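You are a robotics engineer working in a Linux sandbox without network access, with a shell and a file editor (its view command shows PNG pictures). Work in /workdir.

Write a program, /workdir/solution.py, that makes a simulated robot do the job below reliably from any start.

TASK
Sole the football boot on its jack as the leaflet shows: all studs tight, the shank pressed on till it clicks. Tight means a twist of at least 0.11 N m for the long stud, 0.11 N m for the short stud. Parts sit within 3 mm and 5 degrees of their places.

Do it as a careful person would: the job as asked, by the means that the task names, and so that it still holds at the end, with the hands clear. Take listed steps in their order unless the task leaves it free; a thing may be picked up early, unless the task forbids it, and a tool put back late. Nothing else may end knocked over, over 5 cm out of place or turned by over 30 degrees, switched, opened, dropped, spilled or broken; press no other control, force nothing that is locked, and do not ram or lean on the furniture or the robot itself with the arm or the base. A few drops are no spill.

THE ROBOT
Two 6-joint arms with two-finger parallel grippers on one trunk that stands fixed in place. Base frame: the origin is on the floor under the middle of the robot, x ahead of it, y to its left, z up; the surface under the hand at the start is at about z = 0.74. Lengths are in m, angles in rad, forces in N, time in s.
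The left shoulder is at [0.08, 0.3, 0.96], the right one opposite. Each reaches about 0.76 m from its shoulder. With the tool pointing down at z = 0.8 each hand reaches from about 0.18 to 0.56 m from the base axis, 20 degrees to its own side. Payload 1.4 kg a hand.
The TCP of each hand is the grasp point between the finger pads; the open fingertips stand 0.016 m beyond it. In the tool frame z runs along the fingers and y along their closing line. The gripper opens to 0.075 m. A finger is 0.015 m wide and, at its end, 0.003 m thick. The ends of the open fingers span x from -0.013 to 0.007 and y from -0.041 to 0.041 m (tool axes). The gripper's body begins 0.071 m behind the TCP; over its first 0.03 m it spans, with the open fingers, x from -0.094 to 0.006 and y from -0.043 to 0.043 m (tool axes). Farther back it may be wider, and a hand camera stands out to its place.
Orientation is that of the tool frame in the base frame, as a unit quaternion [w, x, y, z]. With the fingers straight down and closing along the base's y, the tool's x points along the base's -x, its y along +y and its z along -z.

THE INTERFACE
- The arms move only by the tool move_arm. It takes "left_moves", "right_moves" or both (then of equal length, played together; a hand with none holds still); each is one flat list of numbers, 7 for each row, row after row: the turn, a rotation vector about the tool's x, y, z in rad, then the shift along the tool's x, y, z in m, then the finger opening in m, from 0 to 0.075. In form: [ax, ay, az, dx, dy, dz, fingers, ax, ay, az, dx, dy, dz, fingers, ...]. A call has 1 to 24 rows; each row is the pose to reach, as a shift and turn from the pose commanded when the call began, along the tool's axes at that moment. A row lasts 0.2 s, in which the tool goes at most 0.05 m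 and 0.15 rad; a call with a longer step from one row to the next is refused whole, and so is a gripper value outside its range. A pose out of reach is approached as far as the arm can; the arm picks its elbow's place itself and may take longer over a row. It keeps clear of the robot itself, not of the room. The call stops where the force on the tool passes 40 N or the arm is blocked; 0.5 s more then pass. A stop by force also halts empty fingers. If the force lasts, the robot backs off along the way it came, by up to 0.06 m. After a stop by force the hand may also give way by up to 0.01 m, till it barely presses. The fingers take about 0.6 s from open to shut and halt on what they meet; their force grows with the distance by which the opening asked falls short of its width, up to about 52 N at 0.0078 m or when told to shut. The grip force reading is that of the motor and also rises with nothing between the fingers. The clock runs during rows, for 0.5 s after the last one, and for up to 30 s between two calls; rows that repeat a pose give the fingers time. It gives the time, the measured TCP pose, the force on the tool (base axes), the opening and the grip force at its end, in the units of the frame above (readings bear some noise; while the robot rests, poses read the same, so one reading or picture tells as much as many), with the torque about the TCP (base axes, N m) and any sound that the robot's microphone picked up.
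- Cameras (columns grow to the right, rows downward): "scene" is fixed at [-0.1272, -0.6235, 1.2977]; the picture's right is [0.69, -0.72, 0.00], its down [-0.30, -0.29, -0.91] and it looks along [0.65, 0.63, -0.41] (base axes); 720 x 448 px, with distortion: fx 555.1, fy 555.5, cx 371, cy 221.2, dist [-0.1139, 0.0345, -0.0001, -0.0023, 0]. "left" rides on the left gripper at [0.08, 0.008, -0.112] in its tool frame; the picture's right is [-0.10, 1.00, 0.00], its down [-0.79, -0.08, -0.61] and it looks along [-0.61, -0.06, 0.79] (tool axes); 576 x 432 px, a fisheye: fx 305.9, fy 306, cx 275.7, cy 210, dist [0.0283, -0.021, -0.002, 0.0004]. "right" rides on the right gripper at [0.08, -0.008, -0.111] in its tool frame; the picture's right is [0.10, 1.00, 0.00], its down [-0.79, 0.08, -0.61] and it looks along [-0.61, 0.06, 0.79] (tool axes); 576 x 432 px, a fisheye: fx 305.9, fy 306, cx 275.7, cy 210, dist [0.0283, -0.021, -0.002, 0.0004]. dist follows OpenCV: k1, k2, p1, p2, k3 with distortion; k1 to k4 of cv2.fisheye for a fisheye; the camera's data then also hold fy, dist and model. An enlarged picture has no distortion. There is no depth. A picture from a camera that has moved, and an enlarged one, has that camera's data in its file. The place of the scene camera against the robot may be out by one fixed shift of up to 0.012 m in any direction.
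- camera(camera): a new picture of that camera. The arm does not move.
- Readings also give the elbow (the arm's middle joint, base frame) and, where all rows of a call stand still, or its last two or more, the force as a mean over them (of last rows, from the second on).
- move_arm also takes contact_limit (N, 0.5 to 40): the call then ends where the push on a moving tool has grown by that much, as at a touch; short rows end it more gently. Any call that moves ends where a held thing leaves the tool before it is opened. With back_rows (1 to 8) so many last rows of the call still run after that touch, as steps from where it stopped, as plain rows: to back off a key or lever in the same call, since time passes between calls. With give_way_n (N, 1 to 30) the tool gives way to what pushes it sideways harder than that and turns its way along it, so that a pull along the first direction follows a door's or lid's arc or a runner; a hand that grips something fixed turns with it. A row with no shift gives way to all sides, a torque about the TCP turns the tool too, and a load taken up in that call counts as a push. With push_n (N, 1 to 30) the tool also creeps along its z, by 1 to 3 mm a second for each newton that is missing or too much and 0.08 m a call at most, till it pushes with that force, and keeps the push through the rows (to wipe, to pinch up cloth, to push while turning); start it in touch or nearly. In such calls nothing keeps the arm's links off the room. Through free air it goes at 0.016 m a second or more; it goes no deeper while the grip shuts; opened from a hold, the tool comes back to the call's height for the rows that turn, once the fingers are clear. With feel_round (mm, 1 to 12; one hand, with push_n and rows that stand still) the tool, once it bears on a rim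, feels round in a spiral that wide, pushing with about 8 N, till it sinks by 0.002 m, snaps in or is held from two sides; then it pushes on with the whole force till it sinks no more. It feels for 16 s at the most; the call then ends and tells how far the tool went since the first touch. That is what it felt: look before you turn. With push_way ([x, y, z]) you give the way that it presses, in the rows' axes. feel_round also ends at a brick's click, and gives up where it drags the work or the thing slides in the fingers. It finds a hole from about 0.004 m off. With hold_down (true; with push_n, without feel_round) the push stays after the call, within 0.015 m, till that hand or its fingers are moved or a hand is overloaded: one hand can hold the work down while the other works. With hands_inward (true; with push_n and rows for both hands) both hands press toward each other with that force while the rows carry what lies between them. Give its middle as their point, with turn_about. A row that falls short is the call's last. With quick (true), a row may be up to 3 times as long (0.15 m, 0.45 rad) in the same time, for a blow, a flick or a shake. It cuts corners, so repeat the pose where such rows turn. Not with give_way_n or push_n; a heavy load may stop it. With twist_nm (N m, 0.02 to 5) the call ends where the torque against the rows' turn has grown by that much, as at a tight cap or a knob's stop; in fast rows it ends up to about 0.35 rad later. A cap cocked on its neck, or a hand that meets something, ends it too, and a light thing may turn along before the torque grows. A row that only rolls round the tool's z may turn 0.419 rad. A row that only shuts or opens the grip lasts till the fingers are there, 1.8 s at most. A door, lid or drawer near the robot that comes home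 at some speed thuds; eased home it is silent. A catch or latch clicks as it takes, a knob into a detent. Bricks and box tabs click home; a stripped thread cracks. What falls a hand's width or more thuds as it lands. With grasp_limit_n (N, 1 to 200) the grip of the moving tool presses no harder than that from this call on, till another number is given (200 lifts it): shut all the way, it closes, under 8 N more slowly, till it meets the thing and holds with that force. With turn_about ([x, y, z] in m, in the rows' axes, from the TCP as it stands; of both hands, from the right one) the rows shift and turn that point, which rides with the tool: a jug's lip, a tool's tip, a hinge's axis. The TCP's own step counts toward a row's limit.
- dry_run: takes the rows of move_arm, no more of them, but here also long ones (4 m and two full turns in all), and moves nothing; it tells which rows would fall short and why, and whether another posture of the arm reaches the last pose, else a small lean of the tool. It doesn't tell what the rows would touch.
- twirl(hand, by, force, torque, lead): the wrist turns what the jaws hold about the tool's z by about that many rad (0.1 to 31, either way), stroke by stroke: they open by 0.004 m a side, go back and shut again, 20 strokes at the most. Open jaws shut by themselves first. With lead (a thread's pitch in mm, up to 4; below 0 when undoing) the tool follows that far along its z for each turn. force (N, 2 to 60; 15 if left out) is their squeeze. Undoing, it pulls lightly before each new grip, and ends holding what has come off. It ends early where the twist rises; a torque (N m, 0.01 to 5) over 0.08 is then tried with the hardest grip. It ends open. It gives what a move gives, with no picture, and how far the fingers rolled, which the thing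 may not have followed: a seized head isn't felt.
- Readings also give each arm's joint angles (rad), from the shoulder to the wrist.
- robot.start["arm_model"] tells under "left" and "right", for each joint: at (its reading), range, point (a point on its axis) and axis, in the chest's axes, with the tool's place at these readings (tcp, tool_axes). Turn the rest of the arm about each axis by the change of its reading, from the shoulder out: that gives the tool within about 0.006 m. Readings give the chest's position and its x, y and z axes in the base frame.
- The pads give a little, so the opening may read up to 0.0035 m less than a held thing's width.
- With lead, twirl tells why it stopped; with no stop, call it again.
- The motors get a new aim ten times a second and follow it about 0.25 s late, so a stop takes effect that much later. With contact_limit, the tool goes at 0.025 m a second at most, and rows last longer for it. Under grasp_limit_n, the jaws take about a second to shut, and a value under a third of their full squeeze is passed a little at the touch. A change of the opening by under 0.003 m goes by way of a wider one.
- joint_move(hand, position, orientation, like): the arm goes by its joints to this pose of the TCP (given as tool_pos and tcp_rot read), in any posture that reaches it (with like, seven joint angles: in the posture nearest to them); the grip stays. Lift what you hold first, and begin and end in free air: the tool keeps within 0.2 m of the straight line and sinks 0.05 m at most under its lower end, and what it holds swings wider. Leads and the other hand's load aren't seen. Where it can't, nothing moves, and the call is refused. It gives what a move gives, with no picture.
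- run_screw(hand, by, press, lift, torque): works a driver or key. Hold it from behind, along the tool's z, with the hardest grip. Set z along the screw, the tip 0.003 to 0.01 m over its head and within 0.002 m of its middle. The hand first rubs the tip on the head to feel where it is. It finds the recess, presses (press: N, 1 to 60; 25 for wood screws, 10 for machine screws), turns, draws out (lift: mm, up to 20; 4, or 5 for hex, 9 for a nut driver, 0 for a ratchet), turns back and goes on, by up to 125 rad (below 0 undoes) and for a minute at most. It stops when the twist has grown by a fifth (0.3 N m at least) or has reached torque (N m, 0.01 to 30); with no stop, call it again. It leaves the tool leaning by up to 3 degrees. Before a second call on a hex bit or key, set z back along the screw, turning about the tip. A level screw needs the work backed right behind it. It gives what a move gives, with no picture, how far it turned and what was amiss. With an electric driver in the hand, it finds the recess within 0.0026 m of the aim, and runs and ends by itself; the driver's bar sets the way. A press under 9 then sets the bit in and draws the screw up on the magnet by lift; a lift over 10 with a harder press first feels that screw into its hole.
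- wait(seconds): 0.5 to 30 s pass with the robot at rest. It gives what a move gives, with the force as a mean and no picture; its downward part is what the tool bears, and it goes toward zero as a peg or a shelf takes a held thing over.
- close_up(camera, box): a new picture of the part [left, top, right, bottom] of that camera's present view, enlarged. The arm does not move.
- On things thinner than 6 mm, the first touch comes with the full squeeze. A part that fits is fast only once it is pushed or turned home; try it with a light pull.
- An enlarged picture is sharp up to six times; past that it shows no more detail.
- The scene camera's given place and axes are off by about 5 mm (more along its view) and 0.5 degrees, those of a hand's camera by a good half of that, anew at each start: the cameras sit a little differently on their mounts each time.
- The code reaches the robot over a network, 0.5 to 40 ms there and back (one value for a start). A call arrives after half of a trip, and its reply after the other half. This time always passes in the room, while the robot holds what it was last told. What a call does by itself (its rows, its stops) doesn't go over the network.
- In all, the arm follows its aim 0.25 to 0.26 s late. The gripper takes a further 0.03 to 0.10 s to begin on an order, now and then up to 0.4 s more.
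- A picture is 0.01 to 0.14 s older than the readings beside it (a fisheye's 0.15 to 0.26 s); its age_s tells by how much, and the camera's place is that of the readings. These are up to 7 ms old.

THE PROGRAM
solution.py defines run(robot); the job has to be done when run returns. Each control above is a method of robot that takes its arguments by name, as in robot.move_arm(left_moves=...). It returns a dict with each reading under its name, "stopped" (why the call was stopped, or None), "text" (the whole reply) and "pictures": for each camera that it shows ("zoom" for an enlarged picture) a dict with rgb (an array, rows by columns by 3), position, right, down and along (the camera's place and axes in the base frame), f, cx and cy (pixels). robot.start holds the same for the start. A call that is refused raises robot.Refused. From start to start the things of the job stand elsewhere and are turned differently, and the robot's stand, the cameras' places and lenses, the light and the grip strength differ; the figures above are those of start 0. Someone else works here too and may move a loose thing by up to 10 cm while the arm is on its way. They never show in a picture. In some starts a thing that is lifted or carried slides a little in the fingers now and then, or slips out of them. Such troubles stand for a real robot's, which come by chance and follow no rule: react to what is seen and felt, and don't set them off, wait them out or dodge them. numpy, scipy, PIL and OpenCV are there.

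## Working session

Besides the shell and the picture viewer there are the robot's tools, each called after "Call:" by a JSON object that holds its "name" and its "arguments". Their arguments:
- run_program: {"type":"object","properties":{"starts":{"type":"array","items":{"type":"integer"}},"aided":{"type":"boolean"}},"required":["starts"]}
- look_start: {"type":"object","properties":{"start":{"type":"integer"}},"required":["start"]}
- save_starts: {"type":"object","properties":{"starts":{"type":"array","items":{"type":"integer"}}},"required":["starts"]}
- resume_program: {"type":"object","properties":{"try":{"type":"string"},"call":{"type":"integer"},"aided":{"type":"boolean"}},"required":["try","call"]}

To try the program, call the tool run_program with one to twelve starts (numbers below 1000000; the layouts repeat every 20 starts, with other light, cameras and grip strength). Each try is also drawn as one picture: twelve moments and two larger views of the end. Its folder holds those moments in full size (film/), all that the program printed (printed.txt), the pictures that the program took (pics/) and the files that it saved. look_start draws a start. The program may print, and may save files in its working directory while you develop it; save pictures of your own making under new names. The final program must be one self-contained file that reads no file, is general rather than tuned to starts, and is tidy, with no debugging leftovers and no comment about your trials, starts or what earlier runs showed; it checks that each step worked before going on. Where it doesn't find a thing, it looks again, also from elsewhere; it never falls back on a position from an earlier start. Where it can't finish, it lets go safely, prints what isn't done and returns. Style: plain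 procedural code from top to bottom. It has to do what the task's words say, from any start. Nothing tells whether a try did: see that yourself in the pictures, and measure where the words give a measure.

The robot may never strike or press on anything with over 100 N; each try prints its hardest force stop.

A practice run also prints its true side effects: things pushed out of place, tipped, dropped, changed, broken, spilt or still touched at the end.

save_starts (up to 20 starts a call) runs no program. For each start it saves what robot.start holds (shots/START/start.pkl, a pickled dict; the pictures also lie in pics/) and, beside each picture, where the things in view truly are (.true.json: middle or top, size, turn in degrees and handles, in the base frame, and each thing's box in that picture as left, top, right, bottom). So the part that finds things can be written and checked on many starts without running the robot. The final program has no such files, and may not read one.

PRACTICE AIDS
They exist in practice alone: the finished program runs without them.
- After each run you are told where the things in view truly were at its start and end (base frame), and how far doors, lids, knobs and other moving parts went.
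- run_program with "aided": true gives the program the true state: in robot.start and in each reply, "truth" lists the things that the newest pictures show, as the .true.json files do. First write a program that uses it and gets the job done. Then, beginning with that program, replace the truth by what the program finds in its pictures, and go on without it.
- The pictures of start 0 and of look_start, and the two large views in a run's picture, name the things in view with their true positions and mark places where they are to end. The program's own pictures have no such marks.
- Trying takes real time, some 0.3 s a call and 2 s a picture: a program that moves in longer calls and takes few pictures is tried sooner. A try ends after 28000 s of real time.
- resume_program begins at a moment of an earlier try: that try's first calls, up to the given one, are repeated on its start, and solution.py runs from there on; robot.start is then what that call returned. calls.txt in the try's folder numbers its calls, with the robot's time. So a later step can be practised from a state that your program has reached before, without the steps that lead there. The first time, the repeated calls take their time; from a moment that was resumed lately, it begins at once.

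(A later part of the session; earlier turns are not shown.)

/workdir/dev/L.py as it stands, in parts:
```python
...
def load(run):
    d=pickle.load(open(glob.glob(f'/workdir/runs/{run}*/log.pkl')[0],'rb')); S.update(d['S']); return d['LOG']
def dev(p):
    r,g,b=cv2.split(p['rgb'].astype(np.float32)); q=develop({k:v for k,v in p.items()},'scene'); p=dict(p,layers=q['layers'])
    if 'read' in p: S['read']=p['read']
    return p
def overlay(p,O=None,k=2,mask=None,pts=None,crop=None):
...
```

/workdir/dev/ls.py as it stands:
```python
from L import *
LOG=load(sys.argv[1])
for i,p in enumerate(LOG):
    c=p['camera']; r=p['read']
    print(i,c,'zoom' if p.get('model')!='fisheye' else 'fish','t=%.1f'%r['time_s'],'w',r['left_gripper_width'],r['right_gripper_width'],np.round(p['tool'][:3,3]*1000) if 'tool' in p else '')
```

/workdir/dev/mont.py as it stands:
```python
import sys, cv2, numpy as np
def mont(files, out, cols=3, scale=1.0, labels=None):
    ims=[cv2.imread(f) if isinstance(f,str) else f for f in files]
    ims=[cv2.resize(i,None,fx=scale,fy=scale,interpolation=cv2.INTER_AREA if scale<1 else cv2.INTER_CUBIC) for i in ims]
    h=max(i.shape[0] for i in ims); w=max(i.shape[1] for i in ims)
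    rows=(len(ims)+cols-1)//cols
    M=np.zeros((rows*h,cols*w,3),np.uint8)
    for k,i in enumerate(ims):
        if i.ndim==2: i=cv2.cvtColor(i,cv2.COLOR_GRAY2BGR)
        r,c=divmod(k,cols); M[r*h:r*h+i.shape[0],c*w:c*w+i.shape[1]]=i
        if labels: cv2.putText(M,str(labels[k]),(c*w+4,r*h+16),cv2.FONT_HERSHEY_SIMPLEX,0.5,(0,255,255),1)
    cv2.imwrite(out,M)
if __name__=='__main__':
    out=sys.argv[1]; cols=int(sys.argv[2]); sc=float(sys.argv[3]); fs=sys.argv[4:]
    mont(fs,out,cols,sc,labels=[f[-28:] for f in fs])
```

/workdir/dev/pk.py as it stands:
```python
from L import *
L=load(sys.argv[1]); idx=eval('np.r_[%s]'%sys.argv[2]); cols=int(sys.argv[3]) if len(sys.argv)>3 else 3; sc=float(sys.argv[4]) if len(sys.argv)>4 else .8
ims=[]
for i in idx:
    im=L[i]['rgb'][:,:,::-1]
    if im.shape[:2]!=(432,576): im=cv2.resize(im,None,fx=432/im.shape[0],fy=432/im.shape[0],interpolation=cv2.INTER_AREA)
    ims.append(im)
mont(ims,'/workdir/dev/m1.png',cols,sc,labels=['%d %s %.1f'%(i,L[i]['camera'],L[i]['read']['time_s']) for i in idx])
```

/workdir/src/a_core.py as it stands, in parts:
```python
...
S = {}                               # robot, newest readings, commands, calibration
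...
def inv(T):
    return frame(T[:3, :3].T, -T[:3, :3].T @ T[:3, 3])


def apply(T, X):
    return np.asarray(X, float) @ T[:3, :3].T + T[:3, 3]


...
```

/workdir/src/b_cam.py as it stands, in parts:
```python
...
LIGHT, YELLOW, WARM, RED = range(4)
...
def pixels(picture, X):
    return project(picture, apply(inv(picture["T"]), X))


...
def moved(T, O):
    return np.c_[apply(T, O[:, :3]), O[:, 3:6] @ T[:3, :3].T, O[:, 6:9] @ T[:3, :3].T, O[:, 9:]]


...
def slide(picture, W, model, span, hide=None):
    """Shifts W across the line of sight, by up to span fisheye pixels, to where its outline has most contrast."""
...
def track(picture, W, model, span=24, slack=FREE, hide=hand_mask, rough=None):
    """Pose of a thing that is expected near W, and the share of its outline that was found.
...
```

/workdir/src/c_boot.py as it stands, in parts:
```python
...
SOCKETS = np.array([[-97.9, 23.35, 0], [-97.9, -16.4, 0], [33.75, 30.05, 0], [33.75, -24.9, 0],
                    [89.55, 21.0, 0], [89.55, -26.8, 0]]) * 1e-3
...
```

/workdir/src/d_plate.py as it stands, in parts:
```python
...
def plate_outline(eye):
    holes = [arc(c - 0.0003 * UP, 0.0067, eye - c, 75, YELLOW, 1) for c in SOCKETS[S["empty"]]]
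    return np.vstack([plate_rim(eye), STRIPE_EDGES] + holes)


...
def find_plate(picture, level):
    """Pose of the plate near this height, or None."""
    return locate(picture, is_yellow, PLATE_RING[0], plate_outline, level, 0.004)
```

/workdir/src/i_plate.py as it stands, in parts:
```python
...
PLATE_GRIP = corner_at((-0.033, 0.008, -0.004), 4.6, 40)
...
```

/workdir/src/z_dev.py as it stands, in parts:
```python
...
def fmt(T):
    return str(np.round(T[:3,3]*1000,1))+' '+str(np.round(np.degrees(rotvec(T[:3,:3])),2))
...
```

View /workdir/dev/m1.png

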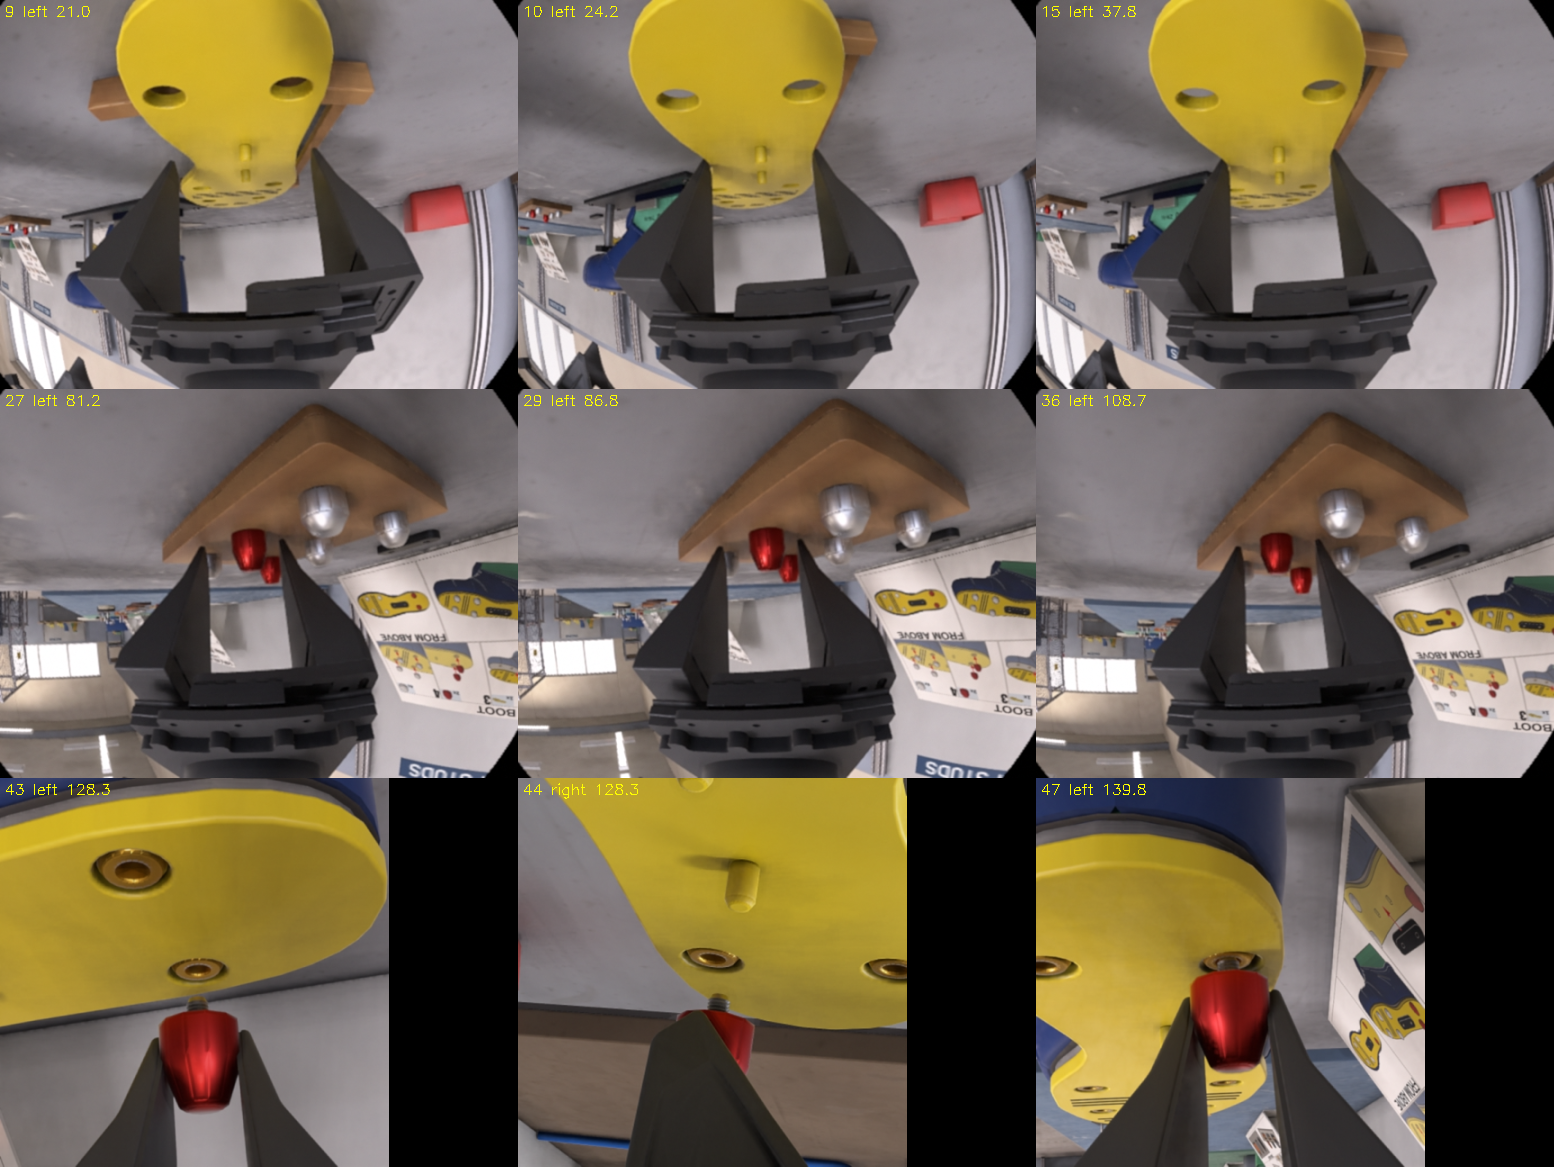

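```bash
cd /workdir/dev && python pk.py 026_start2 59,64,65,66,67,68,71,72,78 3 .9; cp m1.png m2.png; python ls.py 026_start4 | sed -n '48,120p'
```

```text
47 left fish t=202.9 w 0.0321 0.0751 [555. 174. 931.]
48 right fish t=230.7 w 0.0317 0.0751 [ 350. -231.  910.]
49 right fish t=233.8 w 0.0317 0.0404 [ 451. -217.  811.]
50 right fish t=236.4 w 0.0317 0.0404 [ 451. -216.  782.]
51 right fish t=239.0 w 0.0317 0.0404 [ 452. -219.  768.]
52 right fish t=244.8 w 0.0317 0.016 [512.  51. 964.]
53 left fish t=247.9 w 0.075 0.016 [ 410.  160. 1020.]
54 right fish t=247.9 w 0.075 0.016 [512.  51. 964.]
55 right fish t=250.5 w 0.075 0.016 [507.  51. 941.]
56 right fish t=253.3 w 0.075 0.016 [510.  49. 937.]
57 right zoom t=253.3 w 0.075 0.016 [510.  49. 937.]
58 left zoom t=253.3 w 0.075 0.016 [ 410.  160. 1020.]
59 right zoom t=256.4 w 0.075 0.016 [512.  50. 933.]
60 right zoom t=258.4 w 0.075 0.016 [512.  50. 926.]
61 left fish t=270.7 w 0.0398 0.04 [ 468.   58. 1002.]
62 left fish t=273.5 w 0.0398 0.04 [499.  44. 951.]
63 left fish t=276.3 w 0.0398 0.04 [501.  49. 952.]
64 left fish t=279.1 w 0.0398 0.04 [502.  48. 947.]
65 left fish t=281.9 w 0.0398 0.04 [500.  49. 939.]
66 left fish t=284.7 w 0.0398 0.04 [502.  50. 944.]
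67 left fish t=290.2 w 0.0155 0.04 [472. 187. 978.]
68 left fish t=293.4 w 0.0155 0.04 [475. 194. 978.]
69 right fish t=297.1 w 0.0155 0.0749 [492.  57. 991.]
70 left fish t=297.1 w 0.0155 0.0749 [475. 194. 978.]
71 left fish t=299.9 w 0.0155 0.0749 [513. 182. 949.]
72 left zoom t=299.9 w 0.0155 0.0749 [513. 182. 949.]
73 right zoom t=299.9 w 0.0155 0.0749 [492.  57. 991.]
74 left zoom t=303.1 w 0.0155 0.0749 [513. 182. 950.]
75 left zoom t=305.0 w 0.0155 0.0749 [513. 182. 948.]
76 left fish t=306.6 w 0.0156 0.0749 [513. 181. 953.]
77 left fish t=309.4 w 0.0156 0.0749 [513. 182. 959.]
78 left fish t=312.2 w 0.0156 0.0749 [511. 183. 954.]
79 left zoom t=312.2 w 0.0156 0.0749 [511. 183. 954.]
80 right zoom t=312.2 w 0.0156 0.0749 [492.  58. 991.]
81 left zoom t=315.2 w 0.0156 0.0749 [512. 183. 951.]
82 left zoom t=317.2 w 0.0155 0.0749 [514. 182. 948.]
83 left zoom t=323.5 w 0.0152 0.0749 [519. 192. 943.]
84 left fish t=331.1 w 0.0399 0.0749 [474. 186. 980.]
85 left fish t=333.9 w 0.0399 0.0749 [512. 174. 933.]
86 left fish t=336.7 w 0.0399 0.0749 [515. 175. 930.]
87 left fish t=343.0 w 0.0322 0.0749 [515. 176. 933.]
88 left fish t=365.4 w 0.0323 0.0749 [516. 176. 931.]
89 left fish t=387.8 w 0.0319 0.0749 [516. 175. 930.]
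90 left fish t=410.0 w 0.0321 0.0749 [517. 175. 929.]
91 left fish t=432.3 w 0.032 0.0749 [515. 177. 929.]
92 left fish t=453.3 w 0.0316 0.0749 [522. 188. 935.]
```

View /workdir/dev/m2.png

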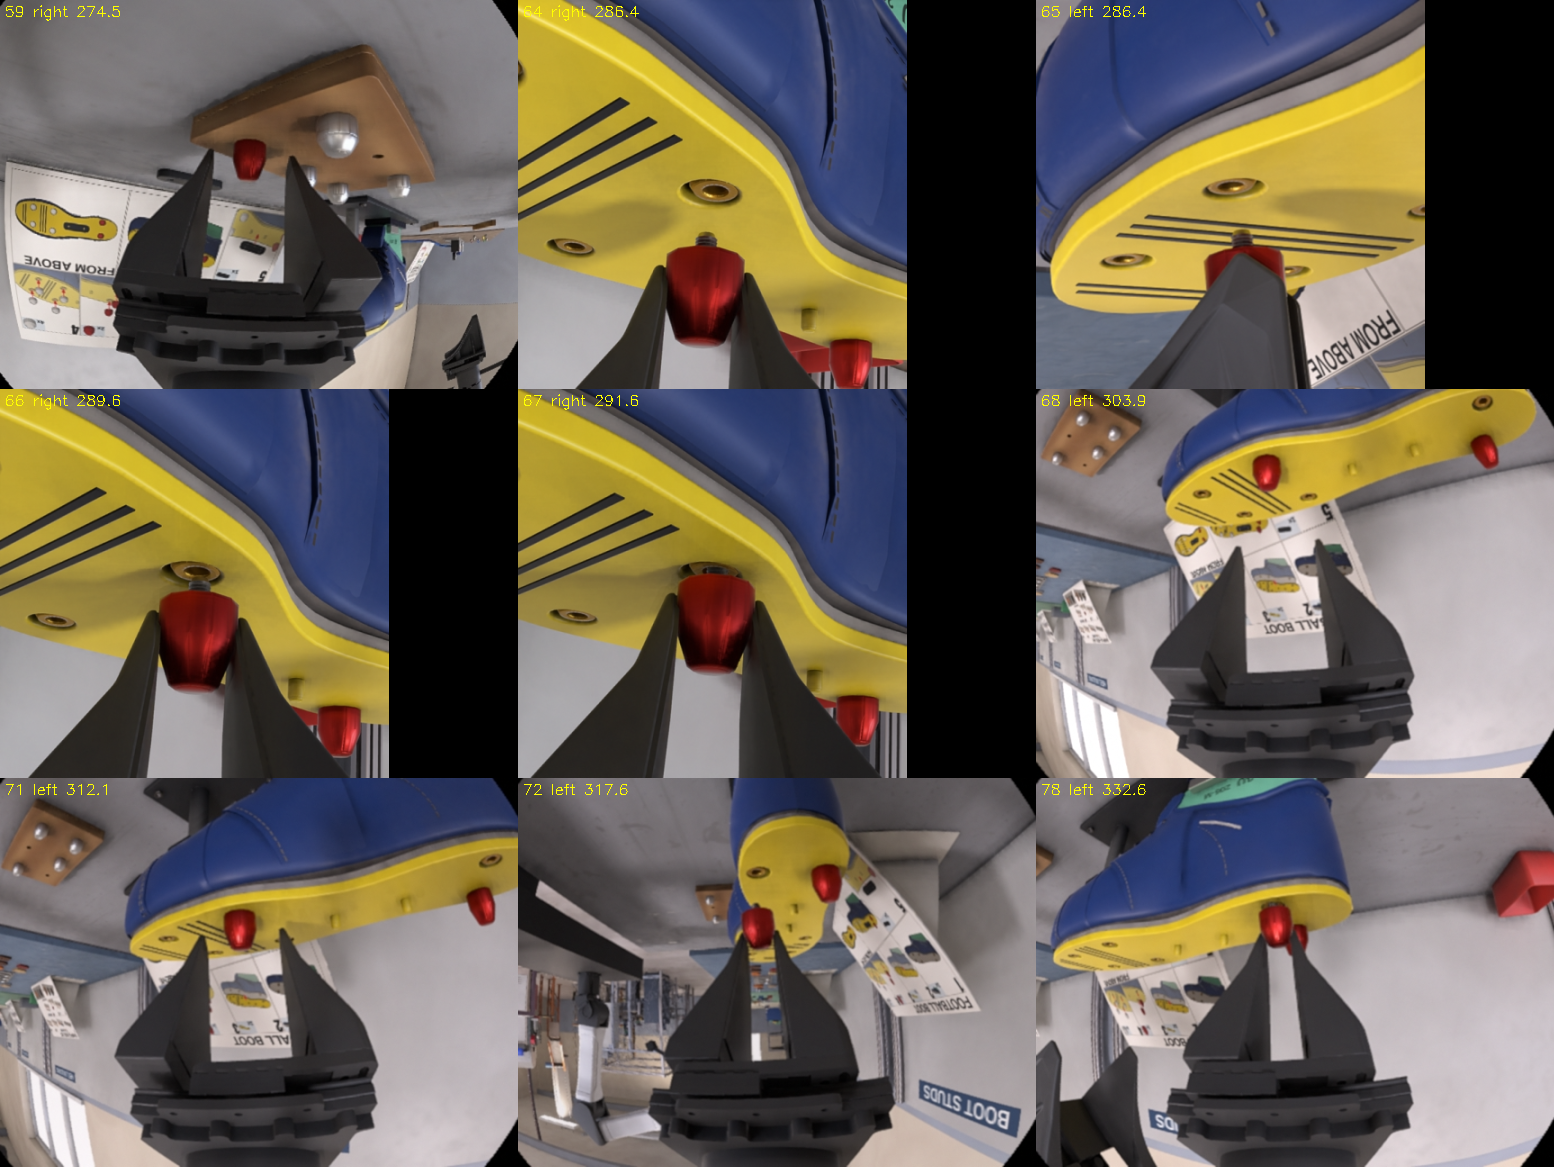

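```bash
cd /workdir/dev && cat > s1.py <<'EOF'
from L import *
ims=[]
for run,idx in (('026_start2',(43,44,46,47,64,65,66,67)),('026_start4',(57,58,59,60))):
    LOG=load(run)
    for i in idx:
        p=dev(LOG[i]); red=(p['layers'][RED]>50)&(p['rgb'][...,1]<.35*p['rgb'][...,0])
        n,lab,st,c=cv2.connectedComponentsWithStats(red.astype(np.uint8))
        d=np.linalg.norm(c-np.array(p['rgb'].shape[1::-1])/2,axis=1); d[0]=1e9; d[st[:,4]<300]=1e9
        k=d.argmin(); hw=int(p['rgb'].shape[0]*.2)
        ims.append(cv2.resize(overlay(p,k=2,crop=(c[k]-[0,hw*.35],hw)),(390,390)))
        print(i,p['rgb'].shape,p['f'])
mont(ims,'m1.png',4,1)
EOF
python s1.py
```

```text
43 (576, 576, 3) 975.2
44 (576, 576, 3) 1800.6
46 (576, 576, 3) 951.5
47 (576, 576, 3) 966.5
64 (576, 576, 3) 967.2
65 (576, 576, 3) 1800.6
66 (576, 576, 3) 980.4
67 (576, 576, 3) 961.4
57 (576, 576, 3) 967.9
58 (576, 576, 3) 1983.5
59 (576, 576, 3) 958.6
60 (576, 576, 3) 947.3
```

View /workdir/dev/m1.png

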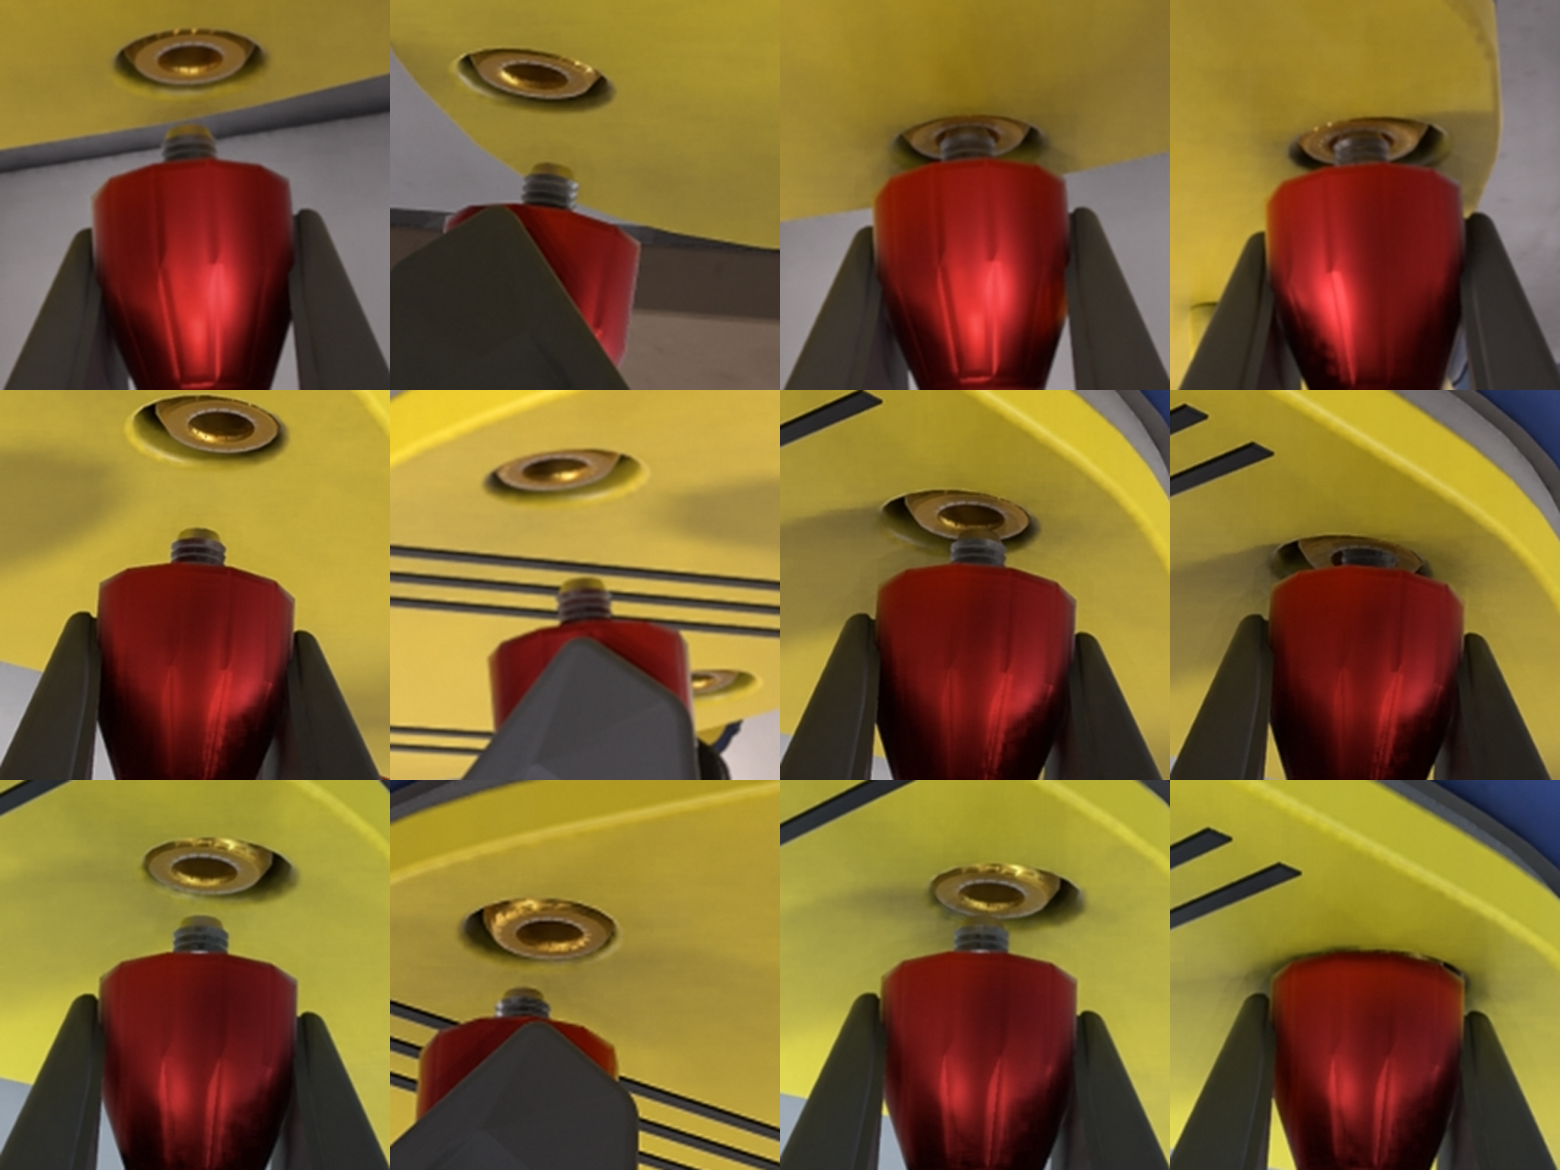

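```bash
cd /workdir/dev && python ls.py 017 | tail -22; python ls.py 019 | head -12; cat e13h.py
```

```text
0 right fish t=71.9 w 0.075 0.075 [ 391. -159.  899.]
1 right fish t=71.9 w 0.075 0.075 [ 390. -159.  898.]
2 right fish t=74.7 w 0.075 0.036 [ 414. -107.  803.]
3 right fish t=77.1 w 0.075 0.036 [ 418. -103.  772.]
4 right zoom t=77.1 w 0.075 0.036 [ 418. -103.  772.]
5 right fish t=77.1 w 0.075 0.036 [ 418. -103.  772.]
6 right fish t=79.5 w 0.075 0.036 [ 419. -101.  762.]
7 right fish t=81.9 w 0.075 0.036 [ 420. -104.  762.]
8 right zoom t=81.9 w 0.075 0.036 [ 420. -104.  762.]
9 right fish t=83.1 w 0.075 0.016 [ 421. -104.  763.]
10 right zoom t=83.1 w 0.075 0.016 [ 421. -104.  763.]
11 right zoom t=85.3 w 0.075 0.016 [ 417. -106.  787.]
12 left fish t=92.1 w 0.075 0.016 [455. 122. 976.]
13 right fish t=92.1 w 0.075 0.016 [514. -13. 959.]
14 right fish t=94.6 w 0.075 0.016 [514.  -6. 932.]
15 right fish t=97.2 w 0.075 0.016 [514.  -7. 928.]
16 right zoom t=97.2 w 0.075 0.016 [514.  -7. 928.]
17 left zoom t=97.2 w 0.075 0.016 [455. 122. 976.]
18 right zoom t=97.2 w 0.075 0.016 [514.  -7. 928.]
19 left zoom t=97.2 w 0.075 0.016 [455. 122. 976.]
0 right zoom t=100.3 w 0.075 0.0162 [514.  -7. 929.]
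1 left zoom t=100.3 w 0.075 0.0162 [455. 122. 976.]
2 right zoom t=101.5 w 0.075 0.0162 [514.  -7. 929.]
3 right zoom t=102.6 w 0.075 0.0162 [514.  -7. 929.]
4 right zoom t=102.6 w 0.075 0.0162 [514.  -7. 929.]
5 left zoom t=102.6 w 0.075 0.0162 [455. 122. 976.]
6 right zoom t=105.7 w 0.075 0.0162 [514.  -6. 924.]
7 left zoom t=105.7 w 0.075 0.0162 [455. 122. 976.]
8 right zoom t=108.7 w 0.075 0.016 [513.  -6. 923.]
9 left zoom t=108.7 w 0.075 0.016 [455. 122. 976.]
10 right zoom t=111.7 w 0.075 0.016 [512.  -6. 923.]
11 left zoom t=111.7 w 0.075 0.016 [455. 122. 976.]
NEAR=(.004,.004,.004,.015,.015,.015)
def held_mask(p):
    m=hand_mask(p); paint(m,p,apply(p['tool']@S['G'],[(x,y,z) for x in(-.009,.009) for y in (-.009,.009) for z in (0,.019)]),1); return m
def sock(h,key,k,radius=.04,bore=False,hide=held_mask):
    p=zoom(h,apply(S[key],SOCKETS[k])+[0,0,.004],radius)
    S[key],sh=track(p,S[key],sole_outline,8,NEAR,hide)
    K=S[key]@shift(*SOCKETS[k])
    if bore:
        K2,sh,_=fit([p],K,bore_outline,(4,3,2,1.5),slack=(.001,.001,1e-5,1e-5,1e-5,1e-5)); print('  bore',fmt(inv(K)@K2),sh)
        S['off'+key]=inv(K)@K2
    return seen_from(K@S['off'+key],p)
def where(h,k=5):
    p=sock(h,'W',k); X=p['tool']@S['G']; print(' t=%.1f stud'%S['read']['time_s'],ypr(X),'tip',np.round(apply(X,[0,0,-.006])*1000,2)); return X
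def both(h,k=5):
    ps=[sock(h,'W',k,bore=True),sock('left','WL',k,bore=True,hide=hand_mask)]
    X=sweep(ps,ps[0]['tool']@S['G'],spigot_outline,.004)
    X,sh,cov=fit(ps,X,spigot_outline,(3,2,2),slack=(.003,.003,.003,1e-5,1e-5,1e-5)); S['G']=inv(ps[0]['tool'])@X
    print(' both',ypr(X),sh,'G',fmt(S['G'])); return X
```

```bash
cd /workdir/dev && cat > s2.py <<'EOF'
from L import *
ims=[]
for run,idx in (('017',(16,17,18,19)),('019',(4,5,6,7,10,11,-2,-1))):
    LOG=load(run)
    for i in idx:
        p=dev(LOG[i]); 
        W=S['W'] if p['camera']=='right' else S['WL']
        c=pixels(p,apply(W,SOCKETS[5])+[0,0,.008]); hw=int(min(p['f']*.016/np.linalg.norm(apply(W,SOCKETS[5])-p['T'][:3,3]),280))
        ims.append(cv2.resize(overlay(p,k=2,crop=(c,hw)),(390,390)))
mont(ims,'m1.png',4,1)
EOF
python s2.py
```

```text
(no output)
```

View /workdir/dev/m1.png

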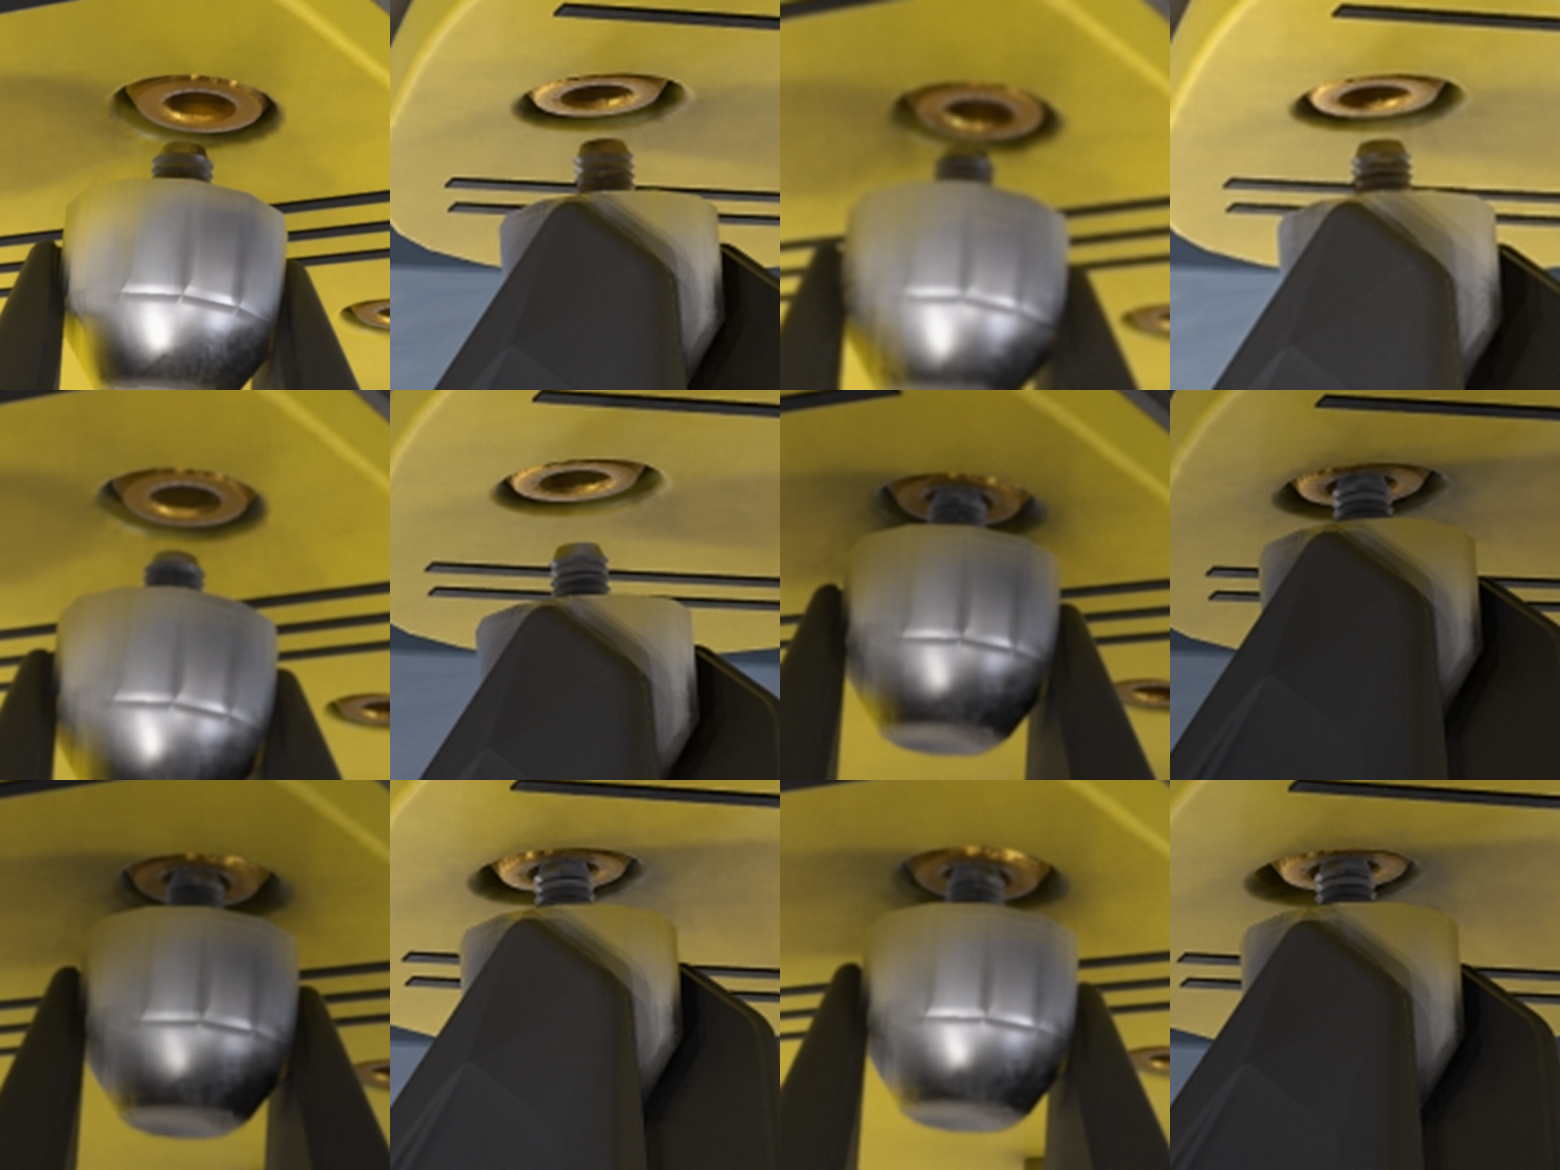

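```bash
cd /workdir/dev && cat > s3.py <<'EOF'
from L import *
LOG=load('026_start2'); S['empty']=list(range(6))
ims=[]
for a,b in ((6,10),(11,15)):
    W=find_plate(dev(LOG[a]),.759)
    for i in range(a+1,b):
        p=dev(LOG[i]); W,sh=track(p,W,plate_outline,rough=plate_rim)
    G=inv(p['tool'])@W; print('G',fmt(G),fmt(inv(PLATE_GRIP))); G[1,3]=inv(PLATE_GRIP)[1,3]
    ims.append(overlay(p,moved(W,plate_outline(apply(inv(W),p['T'][:3,3]))),k=1))
    p=dev(LOG[b]); W0=p['tool']@G
    W1=slide(p,W0,plate_rim,24,hand_mask)
    W,sh=track(p,W0,plate_outline,rough=plate_rim); print(fmt(inv(W0)@W),fmt(inv(W0)@W1))
    for X in (W0,W): ims.append(overlay(p,moved(X,plate_outline(apply(inv(X),p['T'][:3,3]))),k=1))
L3=load('026_start3')
ims+=[q['rgb'][:,:,::-1] for q in (L3[-5],L3[-2],L3[-1])]
mont(ims,'m1.png',3,.9)
EOF
python s3.py
```

```text
 locate plate_outline [427.3 382.3 760. ] yaw -27.7 tilt [-1.5  1.6] 0.53 1.0 0.000792500653911854
 locate plate_outline [427.3 382.3 759.9] yaw -27.7 tilt [-1.5  1.7] 0.54 1.0 0.0007928841543650592
 locate plate_outline [427.3 382.3 760. ] yaw -27.7 tilt [-1.5  1.6] 0.47 1.0 0.0007922733588341009
  track left plate_outline [422.3 388.1 765.8] yaw -28.6 tilt [-1.1  1. ] 0.82 [0.4 0.1 0.1 3.5 1.3 1.1]
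  track left plate_outline [421.7 389.1 765.9] yaw -28.5 tilt [-1.1  1. ] 0.71 [0.2 0.1 0.1 3.  0.8 0.9]
  track left plate_outline [421.5 389.5 765.9] yaw -28.5 tilt [-1.3  0.9] 0.65 [0.2 0.1 0.1 2.9 0.7 1. ]
G [-20.6  -9.7  33.5] [   5.69 -139.62   -2.17] [-21.3 -10.6  33.4] [   5.62 -139.91   -2.05]
  track left plate_outline [414.  387.4 802.1] yaw -27.6 tilt [0.6 1.2] 0.59 [0.1 0.2 0.1 3.5 0.8 1.7]
[0.6 0.2 0.8] [-0.03 -0.14  0.52] [ 0.3 -1.3  1.1] [0. 0. 0.]
 locate plate_outline [417.6 381.1 761.6] yaw -26.0 tilt [-1.4  1.9] 0.8 1.0 0.0005048148549378604
 locate plate_outline [417.6 381.1 761.6] yaw -26.0 tilt [-1.4  1.9] 0.74 1.0 0.000505130968293386
 locate plate_outline [417.5 381.1 761.6] yaw -26.0 tilt [-1.4  1.9] 0.73 1.0 0.0005044169199711852
  track left plate_outline [412.6 386.3 765.9] yaw -26.5 tilt [-1.2  1. ] 0.82 [0.4 0.1 0.1 3.7 1.3 1.1]
  track left plate_outline [412.3 385.6 766. ] yaw -26.7 tilt [-1.2  1. ] 0.69 [0.2 0.1 0.1 3.1 0.8 1. ]
  track left plate_outline [412.1 385.8 766. ] yaw -26.8 tilt [-1.2  1. ] 0.67 [0.1 0.1 0.1 2.8 0.7 1. ]
G [-21.1 -10.9  32.9] [   5.99 -139.93   -1.88] [-21.3 -10.6  33.4] [   5.62 -139.91   -2.05]
  track left plate_outline [405.  382.7 802.7] yaw -26.5 tilt [0.7 1.7] 0.62 [0.1 0.2 0.1 3.4 0.7 1.5]
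[ 0.3 -0.3  0.4] [ 0.09 -0.05  0.08] [ 0.  0. -0.] [0. 0. 0.]
```

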